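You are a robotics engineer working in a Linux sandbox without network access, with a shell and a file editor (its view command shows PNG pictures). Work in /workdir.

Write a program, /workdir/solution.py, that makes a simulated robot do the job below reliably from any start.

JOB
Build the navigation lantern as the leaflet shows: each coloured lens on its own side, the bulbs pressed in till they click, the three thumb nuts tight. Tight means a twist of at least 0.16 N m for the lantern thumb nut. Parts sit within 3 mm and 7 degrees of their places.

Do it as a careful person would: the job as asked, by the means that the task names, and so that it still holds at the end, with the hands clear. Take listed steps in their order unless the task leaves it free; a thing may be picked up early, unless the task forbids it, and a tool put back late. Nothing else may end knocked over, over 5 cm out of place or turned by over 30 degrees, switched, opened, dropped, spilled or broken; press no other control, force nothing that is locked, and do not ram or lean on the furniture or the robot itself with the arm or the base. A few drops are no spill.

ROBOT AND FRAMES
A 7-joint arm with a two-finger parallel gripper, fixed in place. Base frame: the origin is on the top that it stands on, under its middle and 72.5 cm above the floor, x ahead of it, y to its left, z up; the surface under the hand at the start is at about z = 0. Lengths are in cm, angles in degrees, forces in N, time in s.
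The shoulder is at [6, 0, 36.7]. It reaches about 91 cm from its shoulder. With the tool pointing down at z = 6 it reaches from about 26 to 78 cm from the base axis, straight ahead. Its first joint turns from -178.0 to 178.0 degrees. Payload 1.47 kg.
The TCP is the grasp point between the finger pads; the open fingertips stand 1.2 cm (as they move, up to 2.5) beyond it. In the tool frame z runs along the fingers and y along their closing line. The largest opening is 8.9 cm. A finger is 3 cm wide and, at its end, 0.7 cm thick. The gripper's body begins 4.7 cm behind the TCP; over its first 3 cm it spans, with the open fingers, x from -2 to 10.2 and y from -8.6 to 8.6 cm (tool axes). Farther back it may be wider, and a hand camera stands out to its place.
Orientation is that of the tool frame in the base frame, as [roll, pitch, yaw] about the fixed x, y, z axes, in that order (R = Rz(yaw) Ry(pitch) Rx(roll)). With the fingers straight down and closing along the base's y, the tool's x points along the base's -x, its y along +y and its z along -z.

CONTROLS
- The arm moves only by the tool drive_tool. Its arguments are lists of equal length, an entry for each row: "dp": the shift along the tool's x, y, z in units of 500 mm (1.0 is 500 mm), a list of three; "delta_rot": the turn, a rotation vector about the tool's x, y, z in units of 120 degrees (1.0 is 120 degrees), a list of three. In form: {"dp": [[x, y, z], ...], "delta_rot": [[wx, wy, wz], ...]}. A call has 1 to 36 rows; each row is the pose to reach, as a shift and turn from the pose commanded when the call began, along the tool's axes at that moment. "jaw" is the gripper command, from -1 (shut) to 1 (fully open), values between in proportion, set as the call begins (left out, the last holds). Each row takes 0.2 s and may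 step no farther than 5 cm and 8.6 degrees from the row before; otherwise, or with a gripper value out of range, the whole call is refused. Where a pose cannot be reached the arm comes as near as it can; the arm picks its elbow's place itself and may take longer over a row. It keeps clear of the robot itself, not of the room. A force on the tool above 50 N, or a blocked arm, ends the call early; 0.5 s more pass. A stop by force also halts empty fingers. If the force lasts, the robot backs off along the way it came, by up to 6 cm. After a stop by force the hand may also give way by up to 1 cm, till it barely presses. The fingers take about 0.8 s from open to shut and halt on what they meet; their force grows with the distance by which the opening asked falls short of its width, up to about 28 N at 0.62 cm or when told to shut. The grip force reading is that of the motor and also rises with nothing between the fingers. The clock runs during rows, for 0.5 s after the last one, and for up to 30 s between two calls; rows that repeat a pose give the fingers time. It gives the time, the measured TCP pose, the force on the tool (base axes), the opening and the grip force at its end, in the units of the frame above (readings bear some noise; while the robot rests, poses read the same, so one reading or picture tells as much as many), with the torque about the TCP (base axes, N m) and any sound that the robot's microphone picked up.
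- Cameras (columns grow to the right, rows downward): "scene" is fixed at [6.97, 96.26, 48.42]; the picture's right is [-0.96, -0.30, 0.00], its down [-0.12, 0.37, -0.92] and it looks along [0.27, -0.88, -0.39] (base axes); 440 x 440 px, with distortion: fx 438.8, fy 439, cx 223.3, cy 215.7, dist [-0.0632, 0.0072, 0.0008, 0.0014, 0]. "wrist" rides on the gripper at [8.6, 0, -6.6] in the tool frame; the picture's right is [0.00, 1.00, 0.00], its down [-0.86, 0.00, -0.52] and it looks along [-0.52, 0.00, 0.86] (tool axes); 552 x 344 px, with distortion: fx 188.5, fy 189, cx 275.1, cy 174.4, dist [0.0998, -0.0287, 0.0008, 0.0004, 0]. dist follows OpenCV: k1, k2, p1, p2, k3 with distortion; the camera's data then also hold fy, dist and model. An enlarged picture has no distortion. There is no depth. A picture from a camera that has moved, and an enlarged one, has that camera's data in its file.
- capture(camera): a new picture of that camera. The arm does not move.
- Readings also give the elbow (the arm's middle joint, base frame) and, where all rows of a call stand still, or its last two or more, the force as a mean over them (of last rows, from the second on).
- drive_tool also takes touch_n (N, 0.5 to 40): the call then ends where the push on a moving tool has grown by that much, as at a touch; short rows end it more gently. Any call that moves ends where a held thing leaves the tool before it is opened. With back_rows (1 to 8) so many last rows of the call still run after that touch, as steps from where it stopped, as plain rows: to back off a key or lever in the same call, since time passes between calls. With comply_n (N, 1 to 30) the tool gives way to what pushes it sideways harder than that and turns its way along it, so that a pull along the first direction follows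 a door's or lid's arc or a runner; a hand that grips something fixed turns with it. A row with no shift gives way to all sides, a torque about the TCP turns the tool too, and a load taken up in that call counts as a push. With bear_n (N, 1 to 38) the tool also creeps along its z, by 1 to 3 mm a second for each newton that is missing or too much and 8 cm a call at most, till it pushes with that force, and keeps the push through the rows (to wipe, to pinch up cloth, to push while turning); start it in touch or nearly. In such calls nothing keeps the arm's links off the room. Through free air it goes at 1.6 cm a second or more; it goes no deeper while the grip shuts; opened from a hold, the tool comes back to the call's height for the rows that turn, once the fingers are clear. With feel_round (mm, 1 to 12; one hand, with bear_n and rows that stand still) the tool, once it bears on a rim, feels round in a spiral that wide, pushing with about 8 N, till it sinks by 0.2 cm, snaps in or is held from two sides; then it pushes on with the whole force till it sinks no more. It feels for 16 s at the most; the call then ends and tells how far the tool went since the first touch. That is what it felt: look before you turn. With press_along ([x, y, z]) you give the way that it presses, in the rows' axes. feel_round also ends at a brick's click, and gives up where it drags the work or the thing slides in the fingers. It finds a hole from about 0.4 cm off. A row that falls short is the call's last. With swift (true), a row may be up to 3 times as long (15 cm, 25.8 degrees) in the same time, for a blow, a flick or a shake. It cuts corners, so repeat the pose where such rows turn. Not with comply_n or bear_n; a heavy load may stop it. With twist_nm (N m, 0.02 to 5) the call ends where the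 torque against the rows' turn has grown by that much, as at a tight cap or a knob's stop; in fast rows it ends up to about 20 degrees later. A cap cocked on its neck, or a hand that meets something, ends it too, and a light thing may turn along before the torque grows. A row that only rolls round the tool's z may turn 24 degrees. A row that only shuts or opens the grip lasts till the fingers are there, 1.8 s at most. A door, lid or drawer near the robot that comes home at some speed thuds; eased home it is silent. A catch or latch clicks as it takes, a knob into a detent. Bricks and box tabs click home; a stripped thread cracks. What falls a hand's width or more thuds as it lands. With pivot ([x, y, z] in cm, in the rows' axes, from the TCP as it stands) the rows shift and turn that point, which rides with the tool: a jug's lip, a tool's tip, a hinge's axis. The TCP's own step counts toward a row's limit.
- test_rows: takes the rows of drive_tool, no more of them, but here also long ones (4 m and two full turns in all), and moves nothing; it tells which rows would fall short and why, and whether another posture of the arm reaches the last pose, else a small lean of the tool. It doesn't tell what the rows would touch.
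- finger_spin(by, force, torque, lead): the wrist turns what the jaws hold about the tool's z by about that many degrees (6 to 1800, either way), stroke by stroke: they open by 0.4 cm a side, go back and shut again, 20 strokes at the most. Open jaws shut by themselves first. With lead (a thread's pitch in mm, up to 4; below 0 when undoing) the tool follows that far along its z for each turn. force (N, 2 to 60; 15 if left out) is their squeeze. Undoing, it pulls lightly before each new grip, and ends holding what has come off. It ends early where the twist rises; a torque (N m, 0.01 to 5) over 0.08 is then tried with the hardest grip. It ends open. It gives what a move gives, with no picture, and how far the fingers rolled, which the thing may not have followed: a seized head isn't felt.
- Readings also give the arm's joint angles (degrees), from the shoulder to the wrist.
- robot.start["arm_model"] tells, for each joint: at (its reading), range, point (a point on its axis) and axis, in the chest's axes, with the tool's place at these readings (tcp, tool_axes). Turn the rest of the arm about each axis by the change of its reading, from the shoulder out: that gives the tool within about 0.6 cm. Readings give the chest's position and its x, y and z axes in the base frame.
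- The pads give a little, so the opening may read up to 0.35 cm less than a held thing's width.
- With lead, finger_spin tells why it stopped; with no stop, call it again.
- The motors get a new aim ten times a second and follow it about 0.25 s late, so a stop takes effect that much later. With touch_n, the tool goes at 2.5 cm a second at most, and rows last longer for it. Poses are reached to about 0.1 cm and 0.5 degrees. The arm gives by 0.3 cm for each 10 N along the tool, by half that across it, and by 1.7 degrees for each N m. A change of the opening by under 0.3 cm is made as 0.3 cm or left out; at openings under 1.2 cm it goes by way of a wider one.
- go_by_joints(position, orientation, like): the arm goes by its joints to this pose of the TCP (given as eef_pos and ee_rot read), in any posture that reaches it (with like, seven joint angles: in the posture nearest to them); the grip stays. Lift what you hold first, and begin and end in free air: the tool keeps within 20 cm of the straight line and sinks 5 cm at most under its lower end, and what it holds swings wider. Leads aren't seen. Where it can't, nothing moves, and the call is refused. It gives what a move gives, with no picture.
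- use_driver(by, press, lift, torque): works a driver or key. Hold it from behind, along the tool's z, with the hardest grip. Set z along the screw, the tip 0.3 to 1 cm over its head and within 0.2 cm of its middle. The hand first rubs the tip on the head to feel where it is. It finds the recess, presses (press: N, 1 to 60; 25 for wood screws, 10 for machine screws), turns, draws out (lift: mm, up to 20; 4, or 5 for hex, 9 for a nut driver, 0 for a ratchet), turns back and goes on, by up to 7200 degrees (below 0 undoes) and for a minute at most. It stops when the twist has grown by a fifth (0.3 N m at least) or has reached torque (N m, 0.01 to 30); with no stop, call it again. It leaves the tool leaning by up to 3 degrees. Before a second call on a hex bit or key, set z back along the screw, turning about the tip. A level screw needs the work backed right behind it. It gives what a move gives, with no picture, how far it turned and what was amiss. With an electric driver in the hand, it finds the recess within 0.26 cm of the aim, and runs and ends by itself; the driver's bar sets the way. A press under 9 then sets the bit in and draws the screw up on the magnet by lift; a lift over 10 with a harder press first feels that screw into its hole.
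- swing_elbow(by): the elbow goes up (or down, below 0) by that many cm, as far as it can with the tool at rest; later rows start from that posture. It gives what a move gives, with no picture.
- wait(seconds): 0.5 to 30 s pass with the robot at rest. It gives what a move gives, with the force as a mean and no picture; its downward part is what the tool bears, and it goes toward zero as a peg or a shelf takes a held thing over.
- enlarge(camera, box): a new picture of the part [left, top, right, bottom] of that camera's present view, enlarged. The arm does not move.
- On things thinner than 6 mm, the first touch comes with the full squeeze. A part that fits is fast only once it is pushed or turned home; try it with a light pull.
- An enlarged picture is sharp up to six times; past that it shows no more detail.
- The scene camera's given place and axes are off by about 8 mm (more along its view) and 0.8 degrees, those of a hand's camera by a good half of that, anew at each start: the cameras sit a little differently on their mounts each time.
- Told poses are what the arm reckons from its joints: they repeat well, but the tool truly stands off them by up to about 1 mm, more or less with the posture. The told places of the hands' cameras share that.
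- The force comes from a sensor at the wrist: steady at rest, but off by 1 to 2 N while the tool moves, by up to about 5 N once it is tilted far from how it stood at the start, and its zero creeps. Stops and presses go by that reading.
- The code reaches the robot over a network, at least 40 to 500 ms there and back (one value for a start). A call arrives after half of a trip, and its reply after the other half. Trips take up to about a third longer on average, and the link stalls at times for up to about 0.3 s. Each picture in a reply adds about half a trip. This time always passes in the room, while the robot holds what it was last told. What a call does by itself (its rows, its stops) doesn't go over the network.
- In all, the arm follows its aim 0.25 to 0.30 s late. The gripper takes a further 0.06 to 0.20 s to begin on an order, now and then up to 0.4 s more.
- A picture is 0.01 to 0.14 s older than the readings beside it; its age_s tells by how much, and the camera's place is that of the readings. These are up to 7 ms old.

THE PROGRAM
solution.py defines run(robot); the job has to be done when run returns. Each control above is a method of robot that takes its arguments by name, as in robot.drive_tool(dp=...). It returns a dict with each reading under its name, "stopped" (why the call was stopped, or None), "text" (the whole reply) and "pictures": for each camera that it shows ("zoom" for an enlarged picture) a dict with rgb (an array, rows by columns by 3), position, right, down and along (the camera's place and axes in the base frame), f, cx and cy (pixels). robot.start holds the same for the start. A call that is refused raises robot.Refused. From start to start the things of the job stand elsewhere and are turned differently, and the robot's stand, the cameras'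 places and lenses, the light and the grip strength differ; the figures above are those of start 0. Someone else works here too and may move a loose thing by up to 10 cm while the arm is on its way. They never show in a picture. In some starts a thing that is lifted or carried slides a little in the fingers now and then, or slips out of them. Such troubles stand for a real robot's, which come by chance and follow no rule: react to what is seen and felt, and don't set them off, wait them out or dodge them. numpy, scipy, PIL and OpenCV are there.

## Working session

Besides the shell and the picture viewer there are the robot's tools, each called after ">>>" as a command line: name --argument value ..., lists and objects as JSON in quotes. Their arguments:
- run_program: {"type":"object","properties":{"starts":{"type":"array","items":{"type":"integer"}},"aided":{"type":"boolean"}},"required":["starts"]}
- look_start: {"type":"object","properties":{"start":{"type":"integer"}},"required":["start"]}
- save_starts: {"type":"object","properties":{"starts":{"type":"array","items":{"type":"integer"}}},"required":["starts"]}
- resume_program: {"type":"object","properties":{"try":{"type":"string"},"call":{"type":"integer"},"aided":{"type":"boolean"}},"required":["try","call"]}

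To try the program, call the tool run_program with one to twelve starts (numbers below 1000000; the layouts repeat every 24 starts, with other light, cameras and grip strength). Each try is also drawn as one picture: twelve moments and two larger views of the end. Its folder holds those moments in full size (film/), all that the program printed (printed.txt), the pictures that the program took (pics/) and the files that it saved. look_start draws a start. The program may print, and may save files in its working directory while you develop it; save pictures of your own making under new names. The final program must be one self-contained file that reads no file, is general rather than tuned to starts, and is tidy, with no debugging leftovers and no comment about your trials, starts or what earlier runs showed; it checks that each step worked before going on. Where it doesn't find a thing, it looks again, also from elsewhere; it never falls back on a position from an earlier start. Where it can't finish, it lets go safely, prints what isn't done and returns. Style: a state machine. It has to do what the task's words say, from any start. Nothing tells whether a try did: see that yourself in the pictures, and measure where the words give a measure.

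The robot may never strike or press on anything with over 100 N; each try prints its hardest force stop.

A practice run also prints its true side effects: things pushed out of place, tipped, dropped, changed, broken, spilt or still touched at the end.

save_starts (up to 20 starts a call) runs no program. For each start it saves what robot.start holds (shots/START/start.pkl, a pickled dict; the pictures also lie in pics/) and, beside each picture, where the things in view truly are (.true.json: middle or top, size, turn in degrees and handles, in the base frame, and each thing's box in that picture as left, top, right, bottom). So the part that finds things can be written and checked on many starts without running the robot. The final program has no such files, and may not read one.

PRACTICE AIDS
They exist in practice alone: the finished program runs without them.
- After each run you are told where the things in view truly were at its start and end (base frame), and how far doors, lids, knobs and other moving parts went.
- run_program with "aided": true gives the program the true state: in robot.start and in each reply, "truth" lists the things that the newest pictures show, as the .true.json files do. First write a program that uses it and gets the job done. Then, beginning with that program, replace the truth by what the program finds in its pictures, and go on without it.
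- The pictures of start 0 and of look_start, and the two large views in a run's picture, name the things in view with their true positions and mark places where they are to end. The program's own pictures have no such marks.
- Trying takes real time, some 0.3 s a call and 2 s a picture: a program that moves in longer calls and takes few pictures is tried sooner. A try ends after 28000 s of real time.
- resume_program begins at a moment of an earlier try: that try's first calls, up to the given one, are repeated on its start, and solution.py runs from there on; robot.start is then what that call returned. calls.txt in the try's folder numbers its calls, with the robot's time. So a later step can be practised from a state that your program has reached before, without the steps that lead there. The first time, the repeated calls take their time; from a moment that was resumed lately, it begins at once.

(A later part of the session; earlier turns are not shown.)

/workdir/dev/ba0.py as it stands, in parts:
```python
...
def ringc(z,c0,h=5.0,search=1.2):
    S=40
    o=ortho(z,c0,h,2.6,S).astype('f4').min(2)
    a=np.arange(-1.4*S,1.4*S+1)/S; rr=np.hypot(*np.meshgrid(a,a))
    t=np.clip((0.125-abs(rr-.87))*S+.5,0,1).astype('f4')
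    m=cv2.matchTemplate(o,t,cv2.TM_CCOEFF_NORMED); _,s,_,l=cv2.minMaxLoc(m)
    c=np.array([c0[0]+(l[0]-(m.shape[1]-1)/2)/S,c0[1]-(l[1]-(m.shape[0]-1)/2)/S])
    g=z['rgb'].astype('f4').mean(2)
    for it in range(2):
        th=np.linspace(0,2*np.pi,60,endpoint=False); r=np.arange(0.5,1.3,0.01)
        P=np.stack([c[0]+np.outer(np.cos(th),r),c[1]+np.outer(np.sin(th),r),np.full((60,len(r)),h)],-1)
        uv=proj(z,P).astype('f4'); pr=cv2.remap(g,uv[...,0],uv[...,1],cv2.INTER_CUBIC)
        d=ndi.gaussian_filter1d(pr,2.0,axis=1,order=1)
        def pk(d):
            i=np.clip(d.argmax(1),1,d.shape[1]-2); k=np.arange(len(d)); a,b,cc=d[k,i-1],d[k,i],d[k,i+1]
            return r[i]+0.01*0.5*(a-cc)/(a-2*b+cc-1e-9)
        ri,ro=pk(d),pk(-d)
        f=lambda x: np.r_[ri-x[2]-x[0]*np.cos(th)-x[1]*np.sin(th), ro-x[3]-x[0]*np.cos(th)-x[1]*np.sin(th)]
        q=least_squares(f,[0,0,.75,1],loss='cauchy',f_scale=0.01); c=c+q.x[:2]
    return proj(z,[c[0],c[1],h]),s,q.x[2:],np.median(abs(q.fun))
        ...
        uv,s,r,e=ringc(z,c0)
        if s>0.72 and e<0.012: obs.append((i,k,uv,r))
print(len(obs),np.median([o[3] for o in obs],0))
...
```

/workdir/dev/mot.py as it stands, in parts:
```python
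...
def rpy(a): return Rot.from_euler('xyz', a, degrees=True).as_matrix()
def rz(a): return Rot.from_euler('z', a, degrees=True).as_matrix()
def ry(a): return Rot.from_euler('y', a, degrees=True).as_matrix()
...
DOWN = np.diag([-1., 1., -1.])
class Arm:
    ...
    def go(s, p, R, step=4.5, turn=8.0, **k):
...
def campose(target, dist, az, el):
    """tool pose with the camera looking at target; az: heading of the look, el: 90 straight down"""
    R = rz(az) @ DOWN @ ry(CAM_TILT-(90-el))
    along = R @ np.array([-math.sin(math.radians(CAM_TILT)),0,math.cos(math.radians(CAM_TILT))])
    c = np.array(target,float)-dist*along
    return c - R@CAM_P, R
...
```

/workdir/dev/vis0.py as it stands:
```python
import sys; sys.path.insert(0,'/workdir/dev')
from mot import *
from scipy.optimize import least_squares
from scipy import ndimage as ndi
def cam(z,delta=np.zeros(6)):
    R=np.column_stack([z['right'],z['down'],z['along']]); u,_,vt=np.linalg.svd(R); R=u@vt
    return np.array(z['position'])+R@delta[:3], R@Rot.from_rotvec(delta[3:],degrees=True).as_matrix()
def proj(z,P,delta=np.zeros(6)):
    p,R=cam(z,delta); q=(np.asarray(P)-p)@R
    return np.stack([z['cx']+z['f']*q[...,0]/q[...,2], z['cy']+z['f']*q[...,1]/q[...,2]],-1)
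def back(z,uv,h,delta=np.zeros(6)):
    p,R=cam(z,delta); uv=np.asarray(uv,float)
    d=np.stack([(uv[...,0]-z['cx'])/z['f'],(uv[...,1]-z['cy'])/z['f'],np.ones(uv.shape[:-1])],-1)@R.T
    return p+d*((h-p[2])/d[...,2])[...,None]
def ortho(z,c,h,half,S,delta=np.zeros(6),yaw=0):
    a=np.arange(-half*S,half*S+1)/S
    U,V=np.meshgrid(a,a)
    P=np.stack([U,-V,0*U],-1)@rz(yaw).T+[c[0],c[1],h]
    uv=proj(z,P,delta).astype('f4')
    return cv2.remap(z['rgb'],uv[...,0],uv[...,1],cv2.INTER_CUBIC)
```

```bash
cd /workdir; python3 - <<'E'
import sys; sys.path.insert(0,'/workdir/dev')
from vis0 import *
D=pickle.load(open('/workdir/runs/009_start0/views.pkl','rb'))
ims=[ortho(D[i][0],[32,7],5,6,40)[:,:,::-1].copy() for i in (0,1,4)]
for im in ims:
    for k in range(0,481,40): cv2.line(im,(k,0),(k,480),(0,200,255),1); cv2.line(im,(0,k),(480,k),(0,200,255),1)
cv2.imwrite('/workdir/pics/v.png',np.hstack(ims))
E
```

```text
(no output)
```

View /workdir/pics/v.png

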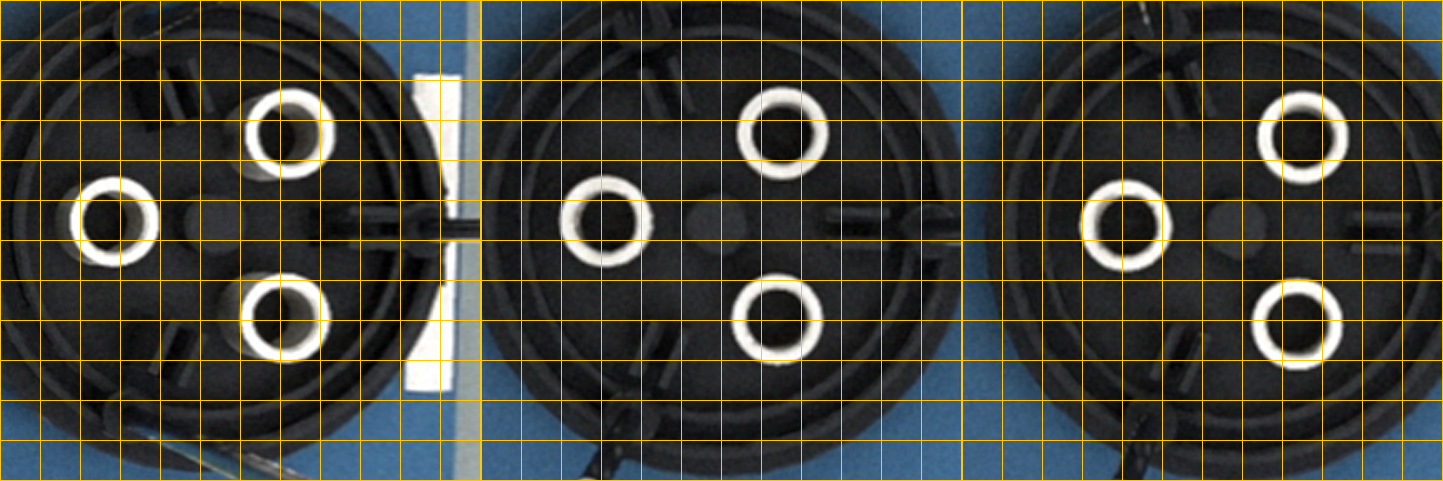

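```bash
cd /workdir; sed -i 's/(0.125-abs(rr-.87))/(0.18-abs(rr-.94))/; s/\[0,0,.75,1\]/[0,0,.75,1.12]/; s/np.arange(0.5,1.3,0.01)/np.arange(0.5,1.4,0.01)/; s/s>0.72 and e<0.012/s>0.7 and e<0.015/' dev/ba0.py; python3 dev/ba0.py
```

```text
42 [0.77372244 1.12610598]
[-0.421  0.523  0.055  0.147 -0.28  -0.169] [33.974  9.157  4.568 29.495  6.914  4.58  33.857  4.432  4.596] rms mm 0.09996594128335554
0 2 [-0.12 -0.15] [0.01 0.  ] [62.8, -59.5, -49.5, 168.1, -45.2, 67.6, -127.0]
1 3 [ 0.02 -0.11] [0.06 0.02] [106.5, -34.9, -90.0, 128.3, -22.0, 84.4, -145.4]
2 2 [-0.11  0.18] [0.02 0.06] [60.1, -44.5, -40.9, 165.9, -33.5, 55.7, -86.2]
3 2 [ 0.03 -0.15] [0.02 0.05] [55.2, -31.5, -34.3, 161.0, -23.1, 48.3, -49.2]
4 3 [0.09 0.08] [0.03 0.04] [43.3, -55.8, -64.1, 162.3, -20.7, 55.6, -82.0]
5 2 [ 0.03 -0.23] [0.   0.06] [44.6, -23.6, -26.9, 157.3, -15.1, 44.8, -14.6]
6 2 [0.08 0.16] [0.04 0.03] [36.6, -22.0, -24.1, 156.6, -12.7, 44.3, 18.2]
7 3 [ 0.01 -0.11] [0.03 0.03] [51.6, -53.3, -41.7, 158.5, -19.7, 61.3, -59.6]
8 3 [-0.1   0.01] [0.04 0.04] [81.7, -55.4, -56.8, 144.5, -31.9, 88.5, -129.4]
9 2 [-0.06  0.19] [0.02 0.04] [70.3, -76.6, -61.0, 165.0, -58.8, 84.1, -167.8]
10 2 [ 0.03 -0.  ] [0.01 0.09] [93.3, -115.4, -63.4, 159.1, -74.5, 123.5, -175.6]
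11 3 [-0.04 -0.01] [0.05 0.01] [135.2, -83.5, -73.6, 128.6, -61.6, 127.6, -155.1]
12 3 [0.06 0.08] [0.01 0.07] [130.4, -115.6, -58.8, 141.9, -76.7, 146.0, -175.3]
13 3 [ 0.07 -0.02] [0.03 0.06] [130.5, -115.5, -58.7, 141.8, -76.5, 146.0, -175.3]
14 3 [-0.03 -0.02] [0.03 0.02] [161.2, -90.1, -79.0, 115.6, -67.4, 146.6, -160.7]
15 3 [0.08 0.1 ] [0.07 0.05] [133.4, -80.1, -68.6, 123.5, -49.4, 121.4, -91.7]
17 1 [-0.19 -0.02] [0. 0.] [126.3, -60.5, -79.0, 139.3, -59.9, 92.2, -8.2]
[4.72623829 5.00927764 5.01870833]
[-0.399  0.545 -0.134  0.189 -0.308 -0.6  ] [33.971  9.191  4.559 29.475  6.9    4.558 33.875  4.442  4.607] rms mm 0.09350491911181052
[-0.432  0.542 -0.921  0.148 -0.257 -0.682] [34.025  9.268  4.473 29.4    6.899  4.461 33.931  4.371  4.551] rms mm 0.04105871512730148
[-0.419  0.57  -0.129  0.23  -0.265 -0.145] [33.998  9.173  4.592 29.494  6.911  4.601 33.868  4.432  4.653] rms mm 0.07129642690589554
```

```bash
cd /workdir; cat > dev/geo1.py <<'E'
import sys; sys.path.insert(0,'/workdir/dev')
from vis0 import *
dl=np.array([-0.421,0.523,0.055,0.147,-0.28,-0.169])
def L(n):
    z=pickle.load(open(f'/workdir/runs/007_start0/{n}.pkl','rb')); z['rgb']=cv2.imread(f'/workdir/runs/007_start0/{n}.png')[:,:,::-1].copy(); return z
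A,B,PT,LT=L('base_top'),L('base_obl'),L('parts_top'),L('lens_top')
S=np.array([[33.974,9.157],[29.495,6.914],[33.857,4.432]])
yaw=np.degrees(np.arctan2(*((S[0]+S[2])/2-S[1])[::-1])); C=S[1]+2.843*np.array([np.cos(np.radians(yaw)),np.sin(np.radians(yaw))])
def loc(P): 
    P=np.asarray(P); return (P-[C[0],C[1],0])@rz(yaw)
def tri(a,b):
    q=least_squares(lambda P:np.r_[proj(A,P,dl)-a,proj(B,P,dl)-b],[32,7,5]); l=loc(q.x)
    return l.round(2), 'r %.2f a %.1f'%(np.hypot(*l[:2]),np.degrees(np.arctan2(l[1],l[0]))),abs(q.fun).max().round(1)
if __name__=='__main__':
    print(C,yaw)
    print('rod',tri((68,205),(132,580)))
    print('hub',tri((428,385),(424,342)))
    print('plate',tri((727,727),(664,525)))
    print('slot corner',tri((313,357),(316,338)), tri((541,362),(540,345)))
    print('collar',tri((646,305),(633,274)))
    print('ring',tri((432,265),(430,253)))
    for uv in [(131,52),(747,69),(727,727),(108,707),(242,652),(594,663),(593,714),(241,703)]: print(loc(back(A,uv,1.5,dl)).round(2))
    for uv in [(68,205),(427,779)]: print(loc(back(A,uv,15,dl)).round(2))
    ims=[]
    for z,h in ((A,4.0),(B,4.0),(A,4.5),(B,4.5)):
        im=ortho(z,C,h,7,50,dl,yaw)[:,:,::-1]; im=(255*np.clip(im/110.,0,1)).astype('u1').copy()
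        for k in range(0,701,50):
            for j in range(0,701,50): cv2.circle(im,(k,j),1,(0,0,255),-1)
        ims.append(im)
    cv2.imwrite('/workdir/pics/v.png',np.vstack([np.hstack(ims[:2]),np.hstack(ims[2:])]))
E
python3 dev/geo1.py
```

```text
[32.33696175  6.83717285] -1.548507750784024
rod (array([-2.06, -5.07, 15.17]), 'r 5.47 a -112.1', np.float64(2.5))
hub (array([0.  , 0.02, 4.08]), 'r 0.02 a 84.5', np.float64(0.5))
plate (array([8.66, 8.21, 1.1 ]), 'r 11.93 a 43.5', np.float64(0.4))
slot corner (array([-0.54, -2.68,  4.89]), 'r 2.73 a -101.4', np.float64(2.1)) (array([-0.59,  2.71,  5.03]), 'r 2.77 a 102.3', np.float64(6.9))
collar (array([-2.06,  5.16,  3.93]), 'r 5.56 a 111.8', np.float64(0.9))
ring (array([-2.78,  0.04,  4.48]), 'r 2.78 a 179.2', np.float64(0.5))
[-8.47 -7.94  1.5 ]
[-8.5   8.07  1.5 ]
[8.55 8.08 1.5 ]
[ 8.58 -7.98  1.5 ]
[ 7.03 -4.54  1.5 ]
[7.01 4.59 1.5 ]
[8.33 4.61 1.5 ]
[ 8.36 -4.52  1.5 ]
[-2.09 -5.15 15.  ]
[ 5.61  0.03 15.  ]
```

View /workdir/pics/v.png

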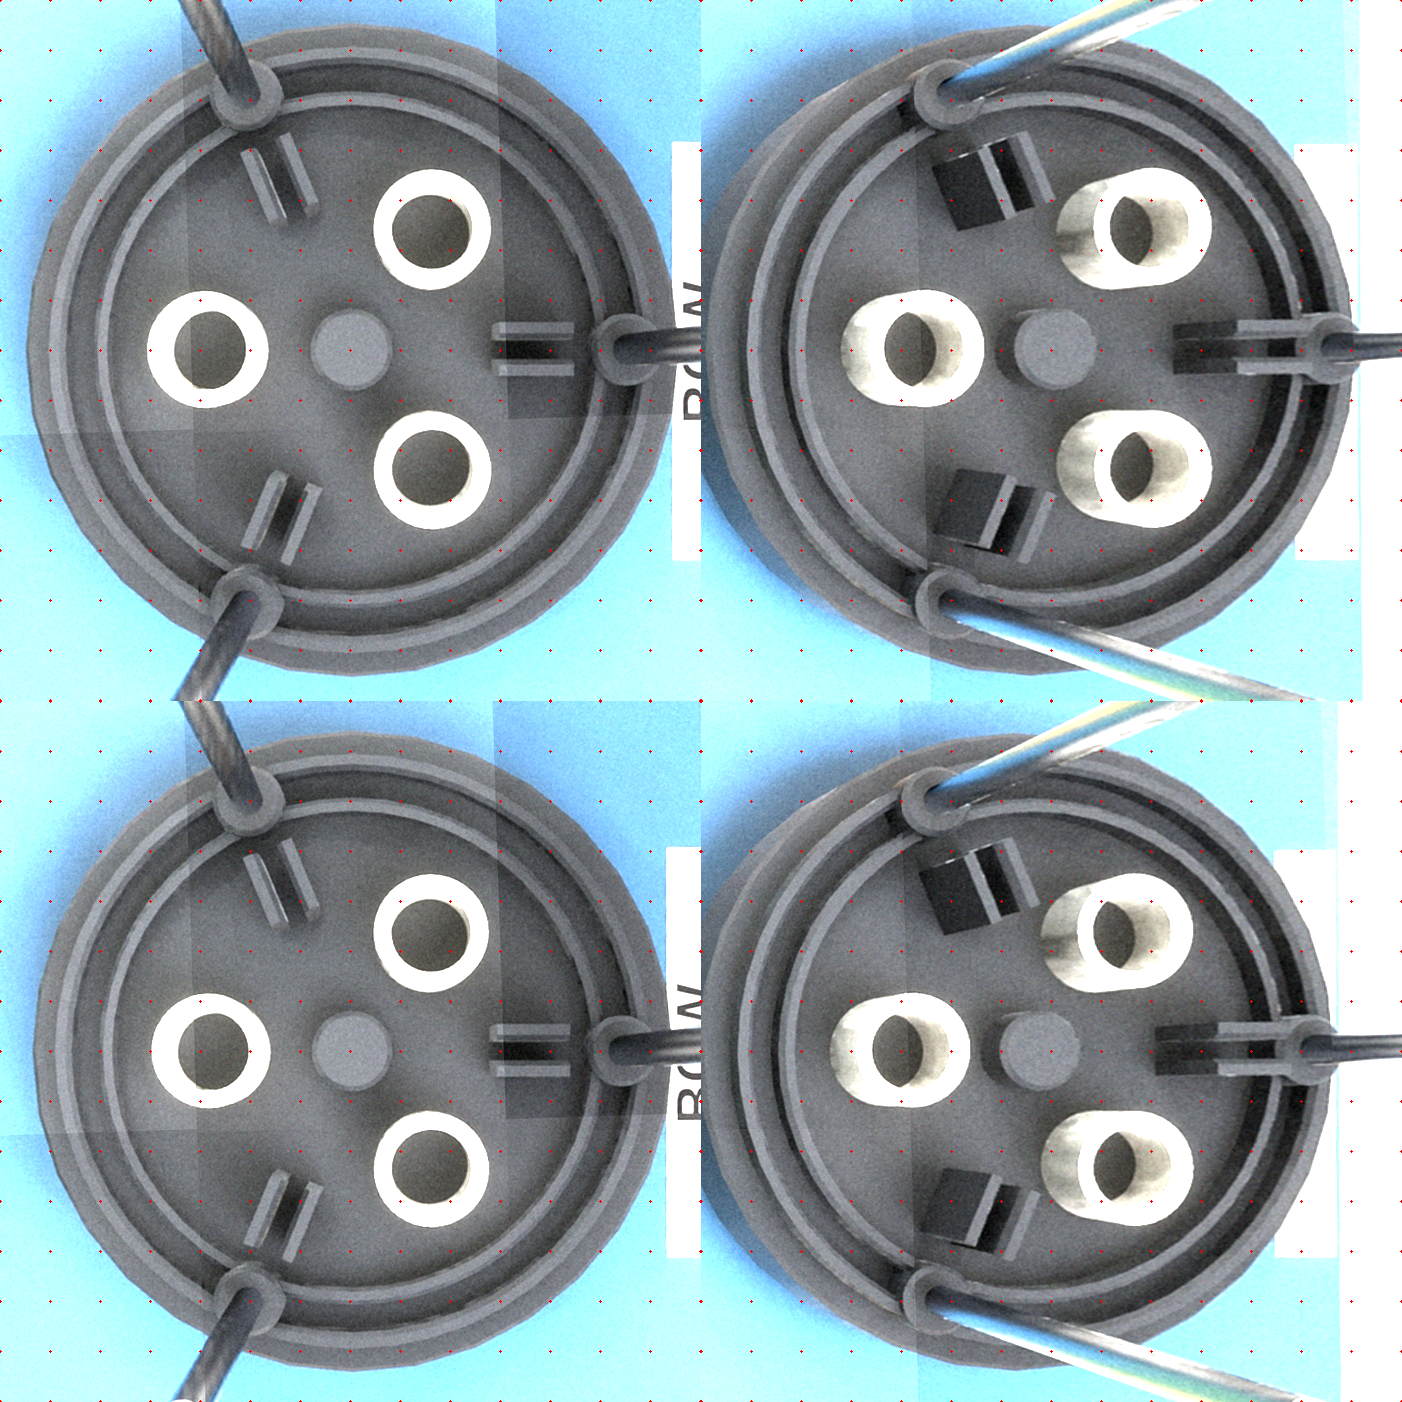

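```bash
cd /workdir; cat > dev/kin0.py <<'E'
import sys; sys.path.insert(0,'/workdir/dev')
from mot import *
import json
from scipy.optimize import least_squares
st=pickle.load(open('/workdir/shots/0/start.pkl','rb')); m=st['arm_model']
ax=np.array(m['axis']); ax/=np.linalg.norm(ax,axis=1)[:,None]; pt=np.array(m['point'])+[0,0,36.7]; q0=np.array(m['at'])
tcp=np.array(m['tcp'])+[0,0,36.7]; Rt=np.array(m['tool_axes']).T
def fk(q):
    R=np.eye(3); t=np.zeros(3); J=[]; A=[]
    for i in range(7):
        J.append(R@pt[i]+t); A.append(R@ax[i])
        r=Rot.from_rotvec(ax[i]*(q[i]-q0[i]),degrees=True).as_matrix()
        t=R@(pt[i]-r@pt[i])+t; R=R@r
    return R@tcp+t,R@Rt,np.array(J),np.array(A)
if __name__=='__main__':
    p,R,J,A=fk(np.zeros(7)); print(p.round(2),R.round(3),J.round(2),A.round(3))
    D=pickle.load(open('/workdir/runs/009_start0/views.pkl','rb'))
    for d in D[::3]:
        p,R,J,A=fk(d[3]); print((p-d[1]).round(2),Rot.from_matrix(R.T@rpy(d[2])).as_rotvec(degrees=True).round(2))
E
python3 dev/kin0.py; python3 - <<'E'
import cv2,numpy as np
ims=[cv2.imread(f'/workdir/shots/{s}/pics/000_scene.png') for s in range(12,24)]
cv2.imwrite(f'/workdir/pics/v.png',np.vstack([np.hstack(ims[r*4:r*4+4]) for r in range(3)]))
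E
```

```text
[ -4.11  -0.   124.94] [[-1.  0. -0.]
 [-0. -1.  0.]
 [-0.  0.  1.]] [[ 6.0000e+00  0.0000e+00  3.6700e+01]
 [ 6.0000e+00  0.0000e+00  3.6700e+01]
 [ 6.0100e+00 -0.0000e+00  6.6010e+01]
 [ 1.1250e+01 -0.0000e+00  6.6010e+01]
 [ 3.5000e+00 -1.0000e-02  1.0026e+02]
 [ 3.5000e+00 -1.0000e-02  1.0026e+02]
 [-4.1100e+00 -1.0000e-02  1.0996e+02]] [[ 0.  0.  1.]
 [-0.  1.  0.]
 [ 0. -0.  1.]
 [-0.  1.  0.]
 [-0.  0.  1.]
 [-0.  1. -0.]
 [-0.  0.  1.]]
[0.   0.02 0.  ] [-0.04 -0.05  0.06]
[-0.02  0.   -0.01] [ 0.01  0.04 -0.02]
[ 0.01 -0.03 -0.04] [0.02 0.04 0.03]
[-0.02  0.02  0.01] [0.1  0.06 0.05]
[ 0.01 -0.02  0.01] [ 0.03  0.   -0.06]
[ 0.04  0.02 -0.01] [ 0.08  0.02 -0.07]
```

View /workdir/pics/v.png

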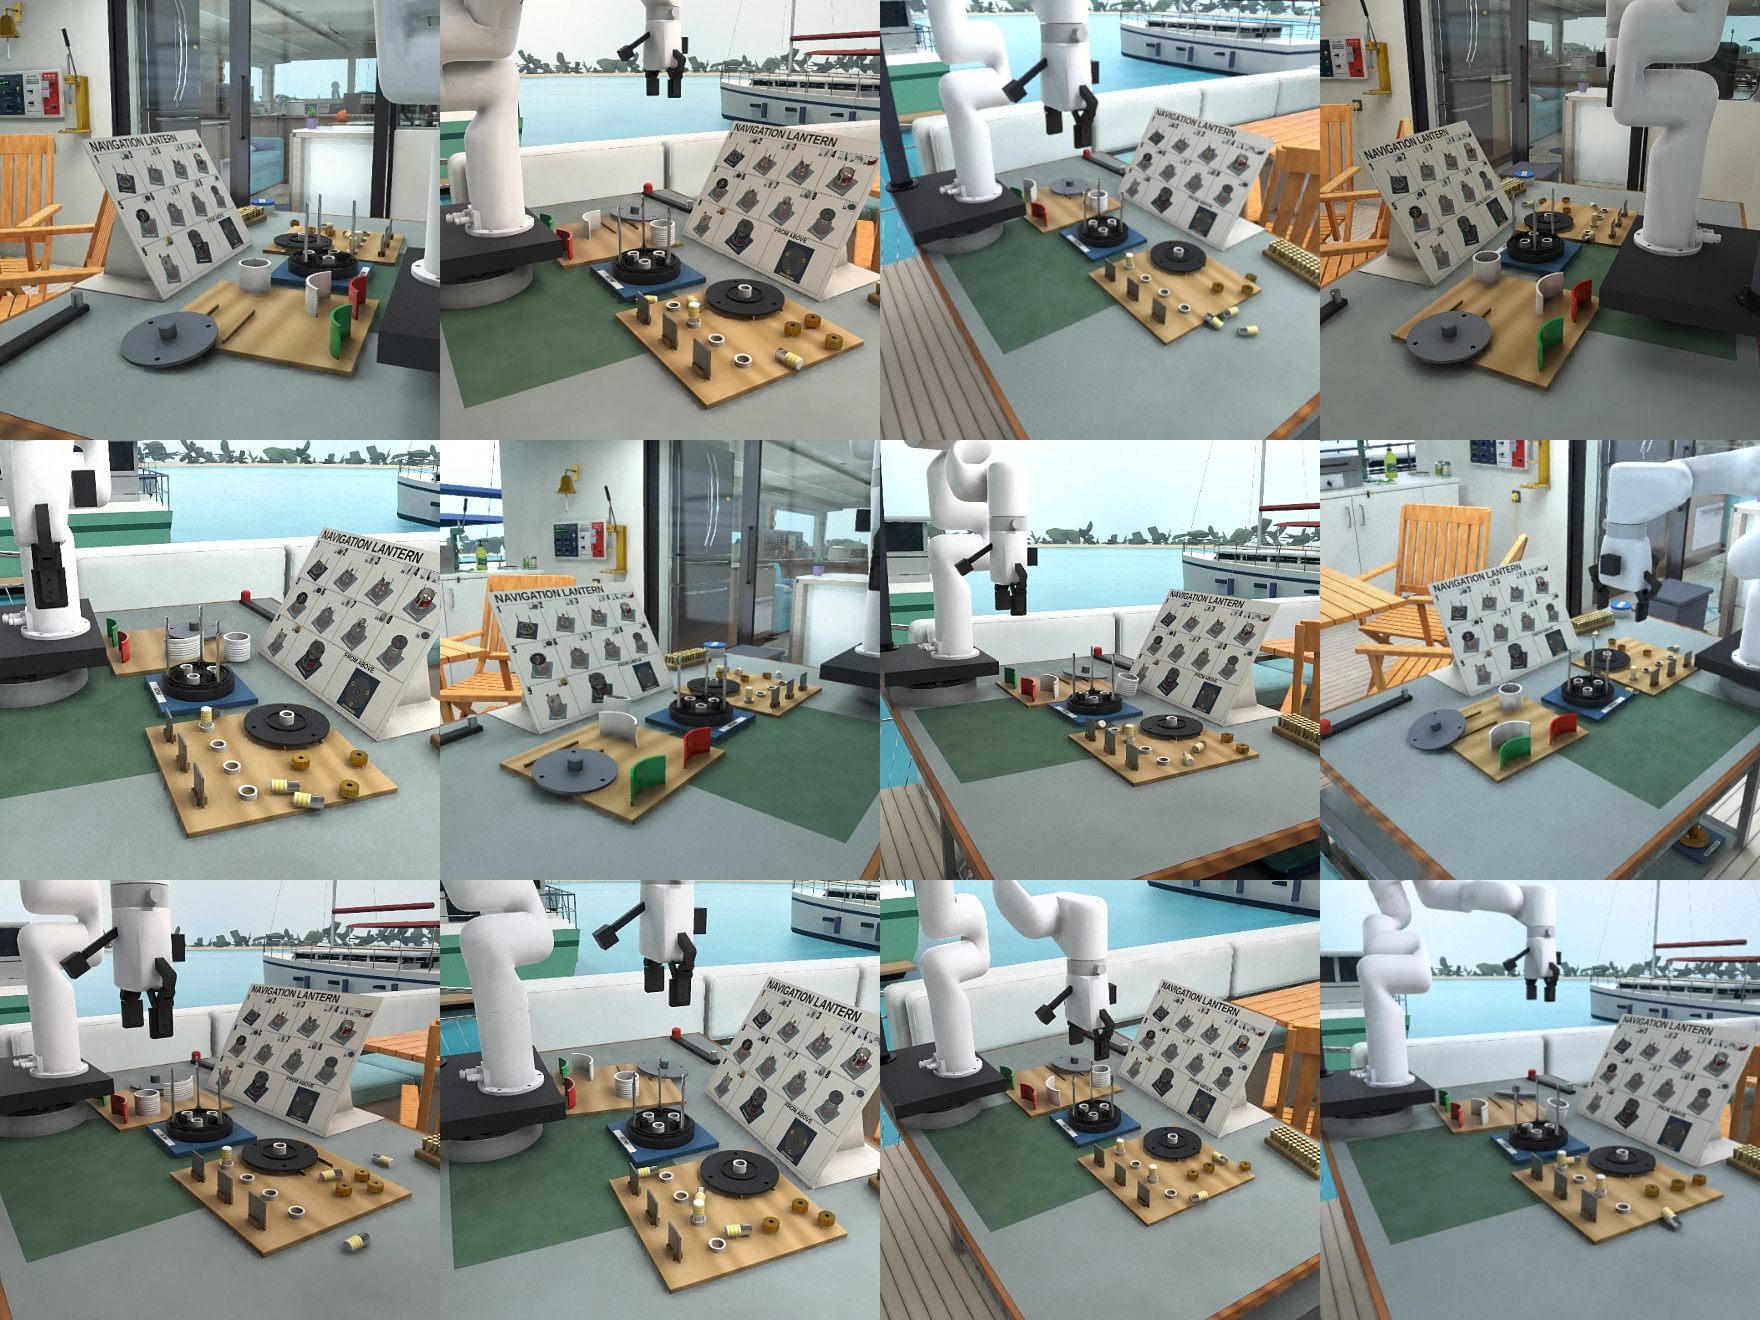

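```bash
cd /workdir; cat dev/mot.py > solution.py; cat >> solution.py <<'E'
import re,time
def run(robot):
    a = Arm(robot)
    a.go([30,-25,30],rz(-90)@DOWN)
    def path(poses):
        dp=[];dr=[]
        for p,R in poses:
            dp.append(list(a.R.T@(np.array(p)-a.p)/50)); dr.append(list(Rot.from_matrix(a.R.T@R).as_rotvec(degrees=True)/120))
        return dict(dp=dp,delta_rot=dr)
    R=rz(-90)@DOWN
    r=a.go([34,0,28],R); print(r['joint angles'])
    for y in (0,6,12,-12,-18):
        for x in (16.3,19,21.3,23,25,27):
            t=robot.test_rows(**path([([x+4,y,14],R),([x,y,10],R),([x,y,6.5],R)])); print(x,y,t['text'][:230])
    print({k:v for k,v in t.items()})
    for x in (15.5,20.5):
      for az,lean in ((-135,20),(-135,35),(-135,50),(-45,-20),(-45,-35),(-180,35)):
        R2=rz(az)@DOWN@ry(lean)
        t=robot.test_rows(**path([([x+4,0,14],R2),([x,0,10],R2),([x,0,6],R2)])); print(x,az,lean,R2[:,2].round(2),t['text'][:230])
    out=[]
    for T,d,az,el in (([12,-10,10],30,-135,65),([12,10,10],30,-210,65),([50,-30,10],45,-90,90)):
        p,R=campose(T,d,az,el); r=a.go(p,R); print(r['text']); robot.wait(seconds=.5)
        out.append(robot.enlarge(camera='wrist',box=[0,0,552,344])['pictures']['zoom'])
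    pickle.dump(out,open('views.pkl','wb'))
E
```

```text
(no output)
```

>>> run_program --starts '[20]' --aided true

```text
start 20: the program ran to its end; ended at 22 s after 53 calls; force stops 0; side effects: none; picture: runs/010_start20/film.png
truly, at the start (base frame, cm): lantern base middle [25.4, -28.3, 7.5], turned -94.0 degrees; red port lens middle [15.5, -12.0, 3.2], turned -90.0 degrees; light screen middle [15.5, -45.5, 3.1], turned -90.0 degrees; white stern lens middle [32.8, -6.6, 3.2], turned -164.0 degrees; light screen middle [15.5, -53.5, 3.1], turned -90.0 degrees; green starboard lens middle [15.5, 1.5, 3.2], turned -90.0 degrees; light screen middle [15.5, -61.5, 3.1], turned -90.0 degrees; middle deck middle [31.0, -46.6, 2.6], turned 83.0 degrees; round anchor lens middle [21.6, -11.5, 3.2], turned -31.0 degrees; lantern top middle [31.6, 6.3, 2.9], turned 178.0 degrees; lantern bulb middle [21.5, -44.5, 2.7], turned -90.0 degrees; lantern bulb middle [45.7, -56.7, 0.8], turned 50.0 degrees; lantern bulb middle [33.0, -57.2, 1.7], turned -2.0 degrees; lantern bulb middle [23.9, -71.5, 0.8], turned 3.0 degrees; lantern thumb nut middle [35.8, -63.8, 1.7], turned -175.0 degrees; lantern thumb nut middle [31.2, -61.8, 1.7], turned -3.0 degrees
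truly, at the end (base frame, cm): lantern base middle [25.4, -28.3, 7.5], turned -94.0 degrees; red port lens middle [15.5, -12.0, 3.2], turned -90.0 degrees; light screen middle [15.5, -45.5, 3.1], turned -90.0 degrees; white stern lens middle [32.8, -6.6, 3.2], turned -164.0 degrees; light screen middle [15.5, -53.5, 3.1], turned -90.0 degrees; green starboard lens middle [15.5, 1.5, 3.2], turned -90.0 degrees; light screen middle [15.5, -61.5, 3.1], turned -90.0 degrees; middle deck middle [31.0, -46.6, 2.6], turned 83.0 degrees; round anchor lens middle [21.6, -11.5, 3.2], turned -31.0 degrees; lantern top middle [31.6, 6.3, 2.9], turned 178.0 degrees; lantern bulb middle [21.5, -44.5, 2.7], turned -90.0 degrees; lantern bulb middle [45.7, -56.7, 0.8], turned 50.0 degrees; lantern bulb middle [33.0, -57.2, 1.7], turned -2.0 degrees; lantern bulb middle [23.9, -71.5, 0.8], turned 3.0 degrees; lantern thumb nut middle [35.8, -63.8, 1.7], turned -175.0 degrees; lantern thumb nut middle [31.2, -61.8, 1.7], turned -3.0 degrees
int 2, 7 at its end (1 is at the shoulder); short by 13.4 cm and 53.0 degrees; no clear posture reaches the last pose from here)
20.5 -45 -20 [ 0.24 -0.24 -0.94] would fall short: row 1, 2, 3 (row 1: the arm would meet the robot's body; short by 10.1 cm and 30.0 degrees; no clear posture reaches the last pose from here; it does with the tool turned by [21.0, 21.0, 0.0] degrees about the ba
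20.5 -45 -35 [ 0.41 -0.41 -0.82] would fall short: row 1, 2, 3 (row 1: the arm would meet the robot's body; short by 11.3 cm and 37.0 degrees; no clear posture reaches the last pose from here)
20.5 -180 35 [ 0.57  0.   -0.82] would fall short: row 1, 2, 3 (row 1: joint 2, 7 at its end (1 is at the shoulder); short by 16.8 cm and 94.0 degrees; no clear posture reaches the last pose from here; it does with the tool turned by [12.0, 0.0, 9.0] degrees abou
clock: 13.4
eef_pos: [22.16, -14.93, 29.89]
ee_rot: [179.5, -3.4, 66.0]
ft_force: [0.2, 0.3, -0.2]
wrist_torque: [-0.03, 0.03, 0.0]
opening: 8.88
gripper_force: 0.0
joint angles: [-142.7, -110.2, 43.2, 152.5, 55.4, 131.9, 175.2]
elbow: [31.1, 14.58, 30.19]
out of reach, approached as far as the arm can: row 4 (row 4: the arm would meet the robot's body; short by 2.6 cm and 6.0 degrees)
joints allow a turn about the tool's z of: [0.0, -20.0]
chest position: [-0.0, -0.0, 36.68]
chest axes: [[1.0, -0.0001, 0.0], [0.0001, 1.0, 0.0], [0.0, 0.0, 1.0]]
clock: 15.7
eef_pos: [22.2, -14.92, 29.85]
ee_rot: [179.4, -3.5, 66.0]
ft_force: [0.1, 0.1, 0.1]
wrist_torque: [-0.02, 0.02, 0.01]
opening: 8.88
gripper_force: 0.0
joint angles: [-142.7, -110.1, 43.2, 152.6, 55.5, 131.9, 175.3]
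elbow: [31.1, 14.58, 30.19]
out of reach, approached as far as the arm can: row 1 (row 1: the arm would meet the robot's body; short by 1.4 cm and 8.0 degrees)
joints allow a turn about the tool's z of: [0.0, -20.0]
chest position: [-0.0, -0.0, 36.68]
chest axes: [[1.0, 0.0, 0.0], [0.0, 1.0, 0.0], [0.0, 0.0, 1.0]]
clock: 20.4
eef_pos: [51.57, 15.06, 39.97]
ee_rot: [-171.1, -25.9, 155.7]
ft_force: [-0.7, -0.1, 1.6]
wrist_torque: [-0.01, -0.2, 0.0]
opening: 8.88
gripper_force: 0.0
joint angles: [-133.5, -81.5, 49.7, 63.7, 88.2, 156.0, 175.3]
elbow: [28.52, 17.9, 44.4]
out of reach, approached as far as the arm can: row 13 (row 13: joint 7 at its end (1 is at the shoulder); short by 2.0 cm and 4.0 degrees)
joints allow a turn about the tool's z of: [0.0, -350.0]
chest position: [-0.0, -0.0, 36.68]
chest axes: [[1.0, 0.0, 0.0], [0.0, 1.0, 0.0], [0.0, 0.0, 1.0]]
```

```bash
cd /workdir; cut -c1-200 runs/01*_start20/printed.txt | head -46
```

```text
[-131.0, -115.8, 46.2, 144.7, 68.4, 135.6, 175.6]
16.3 0 would fall short: row 1, 2, 3 (row 1: the arm would meet the robot's body; short by 9.8 cm and 0.0 degrees; no clear posture reaches the last pose from here)
19 0 would fall short: row 1, 2, 3 (row 1: joint 2, 7 at its end (1 is at the shoulder); short by 14.5 cm and 0.0 degrees; no clear posture reaches the last pose from here)
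21.3 0 would fall short: row 1, 2, 3 (row 1: joint 2, 7 at its end (1 is at the shoulder); short by 14.5 cm and 0.0 degrees; no clear posture reaches the last pose from here; it does with the tool tur
23 0 would fall short: row 1, 2, 3 (row 1: joint 2, 7 at its end (1 is at the shoulder); short by 14.7 cm and 0.0 degrees; another posture of the arm reaches the last pose)
25 0 would fall short: row 1, 2, 3 (row 1: joint 2, 7 at its end (1 is at the shoulder); short by 13.7 cm and 0.0 degrees; another posture of the arm reaches the last pose)
27 0 would fall short: row 1, 2, 3 (row 1: joint 2, 7 at its end (1 is at the shoulder); short by 13.8 cm and 0.0 degrees; another posture of the arm reaches the last pose)
16.3 6 would fall short: row 1, 2, 3 (row 1: joint 2, 7 at its end (1 is at the shoulder); short by 18.5 cm and 0.0 degrees; no clear posture reaches the last pose from here)
19 6 would fall short: row 1, 2, 3 (row 1: joint 2, 7 at its end (1 is at the shoulder); short by 17.7 cm and 0.0 degrees; no clear posture reaches the last pose from here)
21.3 6 would fall short: row 1, 2, 3 (row 1: joint 2, 7 at its end (1 is at the shoulder); short by 16.5 cm and 0.0 degrees; no clear posture reaches the last pose from here; it does with the tool tur
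23 6 would fall short: row 1, 2, 3 (row 1: joint 2, 7 at its end (1 is at the shoulder); short by 16.3 cm and 0.0 degrees; another posture of the arm reaches the last pose)
25 6 would fall short: row 1, 2, 3 (row 1: joint 2, 7 at its end (1 is at the shoulder); short by 15.6 cm and 0.0 degrees; another posture of the arm reaches the last pose)
27 6 would fall short: row 1, 2, 3 (row 1: joint 2, 7 at its end (1 is at the shoulder); short by 15.2 cm and 0.0 degrees; another posture of the arm reaches the last pose)
16.3 12 would fall short: row 1, 2, 3 (row 1: joint 2, 7 at its end (1 is at the shoulder); short by 21.9 cm and 0.0 degrees; no clear posture reaches the last pose from here)
19 12 would fall short: row 1, 2, 3 (row 1: joint 2, 7 at its end (1 is at the shoulder); short by 20.5 cm and 0.0 degrees; no clear posture reaches the last pose from here)
21.3 12 would fall short: row 1, 2, 3 (row 1: joint 2, 7 at its end (1 is at the shoulder); short by 19.9 cm and 0.0 degrees; no clear posture reaches the last pose from here; it does with the tool tu
23 12 would fall short: row 1, 2, 3 (row 1: joint 2, 7 at its end (1 is at the shoulder); short by 19.3 cm and 0.0 degrees; no clear posture reaches the last pose from here; it does with the tool turn
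25 12 would fall short: row 1, 2, 3 (row 1: joint 2, 7 at its end (1 is at the shoulder); short by 18.8 cm and 0.0 degrees; another posture of the arm reaches the last pose)
27 12 would fall short: row 1, 2, 3 (row 1: joint 2, 7 at its end (1 is at the shoulder); short by 18.5 cm and 0.0 degrees; another posture of the arm reaches the last pose)
16.3 -12 would fall short: row 1, 2, 3 (row 1: the arm would meet the robot's body; short by 6.7 cm and 0.0 degrees; another posture of the arm reaches the last pose)
19 -12 would fall short: row 1, 2, 3 (row 1: the arm would meet the robot's body; short by 1.7 cm and 0.0 degrees; another posture of the arm reaches the last pose)
21.3 -12 would fall short: row 2, 3 (row 2: the arm would meet the robot's body; short by 3.4 cm and 0.0 degrees; another posture of the arm reaches the last pose)
23 -12 would fall short: row 2, 3 (row 2: the arm would meet the robot's body; short by 1.3 cm and 0.0 degrees; another posture of the arm reaches the last pose)
25 -12 every row is in reach
27 -12 every row is in reach
16.3 -18 every row is in reach
19 -18 every row is in reach
21.3 -18 every row is in reach
23 -18 every row is in reach
25 -18 every row is in reach
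27 -18 every row is in reach
{'stopped': None, 'text': 'every row is in reach', 'every row is in reach': '', 'truth': [{'name': 'lantern base', 'centre': [25.4, -28.3, 7.5], 'size': [16.0, 17.0, 15.0], 'yaw': -94.0, 'tilt': 0, 'f
15.5 -135 20 [ 0.24  0.24 -0.94] would fall short: row 1, 2, 3 (row 1: joint 2, 7 at its end (1 is at the shoulder); short by 19.6 cm and 48.0 degrees; no clear posture reaches the last pose from here
15.5 -135 35 [ 0.41  0.41 -0.82] would fall short: row 1, 2, 3 (row 1: joint 2, 7 at its end (1 is at the shoulder); short by 18.2 cm and 51.0 degrees; no clear posture reaches the last pose from here
15.5 -135 50 [ 0.54  0.54 -0.64] would fall short: row 1, 2, 3 (row 1: the arm would meet the robot's body; short by 7.6 cm and 25.0 degrees; no clear posture reaches the last pose from here)
15.5 -45 -20 [ 0.24 -0.24 -0.94] would fall short: row 1, 2, 3 (row 1: the arm would meet the robot's body; short by 12.6 cm and 31.0 degrees; no clear posture reaches the last pose from here)
15.5 -45 -35 [ 0.41 -0.41 -0.82] would fall short: row 1, 2, 3 (row 1: the arm would meet the robot's body; short by 13.8 cm and 38.0 degrees; no clear posture reaches the last pose from here)
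15.5 -180 35 [ 0.57  0.   -0.82] would fall short: row 1, 2, 3 (row 1: joint 2, 7 at its end (1 is at the shoulder); short by 19.9 cm and 94.0 degrees; no clear posture reaches the last pose from here
20.5 -135 20 [ 0.24  0.24 -0.94] would fall short: row 1, 2, 3 (row 1: joint 2, 7 at its end (1 is at the shoulder); short by 16.6 cm and 48.0 degrees; no clear posture reaches the last pose from here
20.5 -135 35 [ 0.41  0.41 -0.82] would fall short: row 1, 2, 3 (row 1: joint 2, 7 at its end (1 is at the shoulder); short by 16.1 cm and 53.0 degrees; no clear posture reaches the last pose from here
20.5 -135 50 [ 0.54  0.54 -0.64] would fall short: row 1, 2, 3 (row 1: joint 2, 7 at its end (1 is at the shoulder); short by 13.4 cm and 53.0 degrees; no clear posture reaches the last pose from here
20.5 -45 -20 [ 0.24 -0.24 -0.94] would fall short: row 1, 2, 3 (row 1: the arm would meet the robot's body; short by 10.1 cm and 30.0 degrees; no clear posture reaches the last pose from here; it does
20.5 -45 -35 [ 0.41 -0.41 -0.82] would fall short: row 1, 2, 3 (row 1: the arm would meet the robot's body; short by 11.3 cm and 37.0 degrees; no clear posture reaches the last pose from here)
20.5 -180 35 [ 0.57  0.   -0.82] would fall short: row 1, 2, 3 (row 1: joint 2, 7 at its end (1 is at the shoulder); short by 16.8 cm and 94.0 degrees; no clear posture reaches the last pose from here
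clock: 13.4
eef_pos: [22.16, -14.93, 29.89]
```

```bash
cd /workdir; cat > dev/chain.py <<'E'

def turns(axis, deg):
    """Rotation matrices about one axis by a batch of angles."""
    a = np.radians(np.asarray(deg, float))[..., None, None]
    k = np.cross(np.eye(3), axis)
    return np.eye(3) + np.sin(a) * k + (1 - np.cos(a)) * (k @ k)

class Chain:
    def __init__(self, start):
        model, chest = start['arm_model'], np.array(start['chest position'])
        self.at = np.array(model['at'])
        self.low, self.high = np.array(model['range']).T
        self.axes = np.array(model['axis']); self.axes /= np.linalg.norm(self.axes, axis=1)[:, None]
        self.points = np.array(model['point']) + chest
        self.tcp = np.array(model['tcp']) + chest
        self.tool = Rot.from_matrix(np.array(model['tool_axes']).T).as_matrix()
    def forward(self, q):
        q = np.atleast_2d(q)
        R = np.tile(np.eye(3), (len(q), 1, 1)); t = np.zeros((len(q), 3))
        points, axes = [], []
        for i in range(7):
            points.append(R @ self.points[i] + t); axes.append(R @ self.axes[i])
            R = R @ turns(self.axes[i], q[:, i] - self.at[i])
            t = points[-1] - R @ self.points[i]
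        return R @ self.tcp + t, R @ self.tool, np.stack(points, 1), np.stack(axes, 1)
    def solve(self, p, R, q, free=np.ones(7), rounds=25):
        q = np.array(q, float)
        for _ in range(rounds):
            at, turn, points, axes = self.forward(q)
            err = np.concatenate([p - at, 20 * Rot.from_matrix(R @ turn.transpose(0, 2, 1)).as_rotvec()], 1)
            J = np.concatenate([np.cross(axes, at[:, None] - points), 20 * axes], 2) * free[:, None]
            H = J.transpose(0, 2, 1) @ J + 1.0 * np.eye(6)
            step = np.degrees((J @ np.linalg.solve(H, err[..., None]))[..., 0])
            q += step * np.minimum(1, 25 / (abs(step).max(1, keepdims=True) + 1e-9))
        return q, np.linalg.norm(err, axis=1)
    def natural(self, p, R, swing=0):
        p = np.atleast_2d(p); R = R.reshape(-1, 3, 3)
        d = p - 20 * R[:, :, 2] - self.points[0]
        q = np.tile([0., -20, swing, 120, 0, 80, 0], (len(p), 1))
        q[:, 0] = np.degrees(np.arctan2(d[:, 1], d[:, 0]))
        r = np.clip((np.hypot(d[:, 0], d[:, 1]) - 20) / 50, 0, 1)
        q[:, 1] = -10 + 70 * r ** 2; q[:, 3] = 170 - 110 * r
        q[:, 5] = 180 - q[:, 1] - q[:, 3]
        turn = self.forward(q)[1].transpose(0, 2, 1) @ R
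        q[:, 6] = np.degrees(np.arctan2(turn[:, 1, 0] - turn[:, 0, 1], turn[:, 0, 0] + turn[:, 1, 1]))
        q, err = self.solve(p, R, q, np.array([1, 1, 0, 1, 1, 1, 1.]))
        return (q + 180) % 360 - 180 + np.array([0,0,0,360,0,0,0])*(((q + 180) % 360 - 180) < -90), err
E
cat dev/mot.py dev/chain.py > solution.py; cat >> solution.py <<'E'
import time
def run(robot):
    a = Arm(robot); ch=Chain(robot.start)
    def sync(r):
        a.p=np.array(r['eef_pos']); a.R=rpy(r['ee_rot']); a.last=r
    def jgo(p,R):
        q,e=ch.natural(np.array(p,float),R); q0=np.array(a.last['joint angles'])
        P=ch.forward(q0+np.linspace(0,1,30)[:,None]*(q[0]-q0))[0]
        d=P[-1]-P[0]; t=np.clip((P-P[0])@d/(d@d+1e-9),0,1); dev=np.linalg.norm(P-P[0]-t[:,None]*d,axis=1).max()
        print('JGO',p,q[0].round(1),e.round(3),'dev %.1f sink %.1f'%(dev,min(P[0,2],P[-1,2])-P[:,2].min()),'dq',abs(q[0]-q0).max().round())
        c=a.last['clock']
        try:
            r=robot.go_by_joints(position=list(map(float,p)),orientation=list(Rot.from_matrix(R).as_euler('xyz',degrees=True)),like=list(q[0])); sync(r)
            print('   ',r['eef_pos'],r['ee_rot'],r['joint angles'],round(r['clock']-c,1),r['stopped'])
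        except robot.Refused as e: print('   refused',e)
    def lin(p,R):
        q=np.array([a.last['joint angles']])
        for k in range(1,7):
            q,e=ch.solve((a.p+(np.array(p)-a.p)*k/6)[None],(a.R@Rot.from_rotvec(Rot.from_matrix(a.R.T@R).as_rotvec()*k/6).as_matrix())[None],q,rounds=6)
        r=a.go(p,R); sync(r); print('LIN',p,r['eef_pos'],r['joint angles'],'pred',q[0].round(1),[l for l in r['text'].split('\n') if 'reach' in l])
    out=[]
    def pic():
        robot.wait(seconds=.5); out.append(robot.enlarge(camera='wrist',box=[0,0,552,344])['pictures']['zoom'])
    jgo([8,-45,32],rz(90)@DOWN)
    lin([8,-45,32],rz(90)@DOWN); lin([8,-45,12],rz(90)@DOWN); lin([8,-45,32],rz(90)@DOWN)
    jgo([30,-30,40],rz(135)@DOWN@ry(20)); pic()
    jgo([32,0,30],rz(180)@DOWN@ry(10)); pic()
    jgo([32,0,30],rz(90)@DOWN)
    lin([28,0,12],rz(90)@DOWN);lin([25,0,12],rz(90)@DOWN); lin([22,0,12],rz(90)@DOWN); lin([32,0,30],rz(90)@DOWN)
    jgo([32,0,30],rz(20)@DOWN)
    jgo([32,0,30],rz(-20)@DOWN)
    lin([32,0,15],rz(-20)@DOWN@ry(20)); lin([32,0,30],rz(-20)@DOWN)
    jgo([10,60,30],rz(-20)@DOWN)
    jgo([10,-60,30],rz(0)@DOWN)
    jgo([40,-28,45],rz(90)@DOWN@ry(31)); pic()
    jgo([45,-60,35],rz(90)@DOWN@ry(31)); pic()
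    pickle.dump(out,open('views.pkl','wb'))
E
```

```text
(no output)
```

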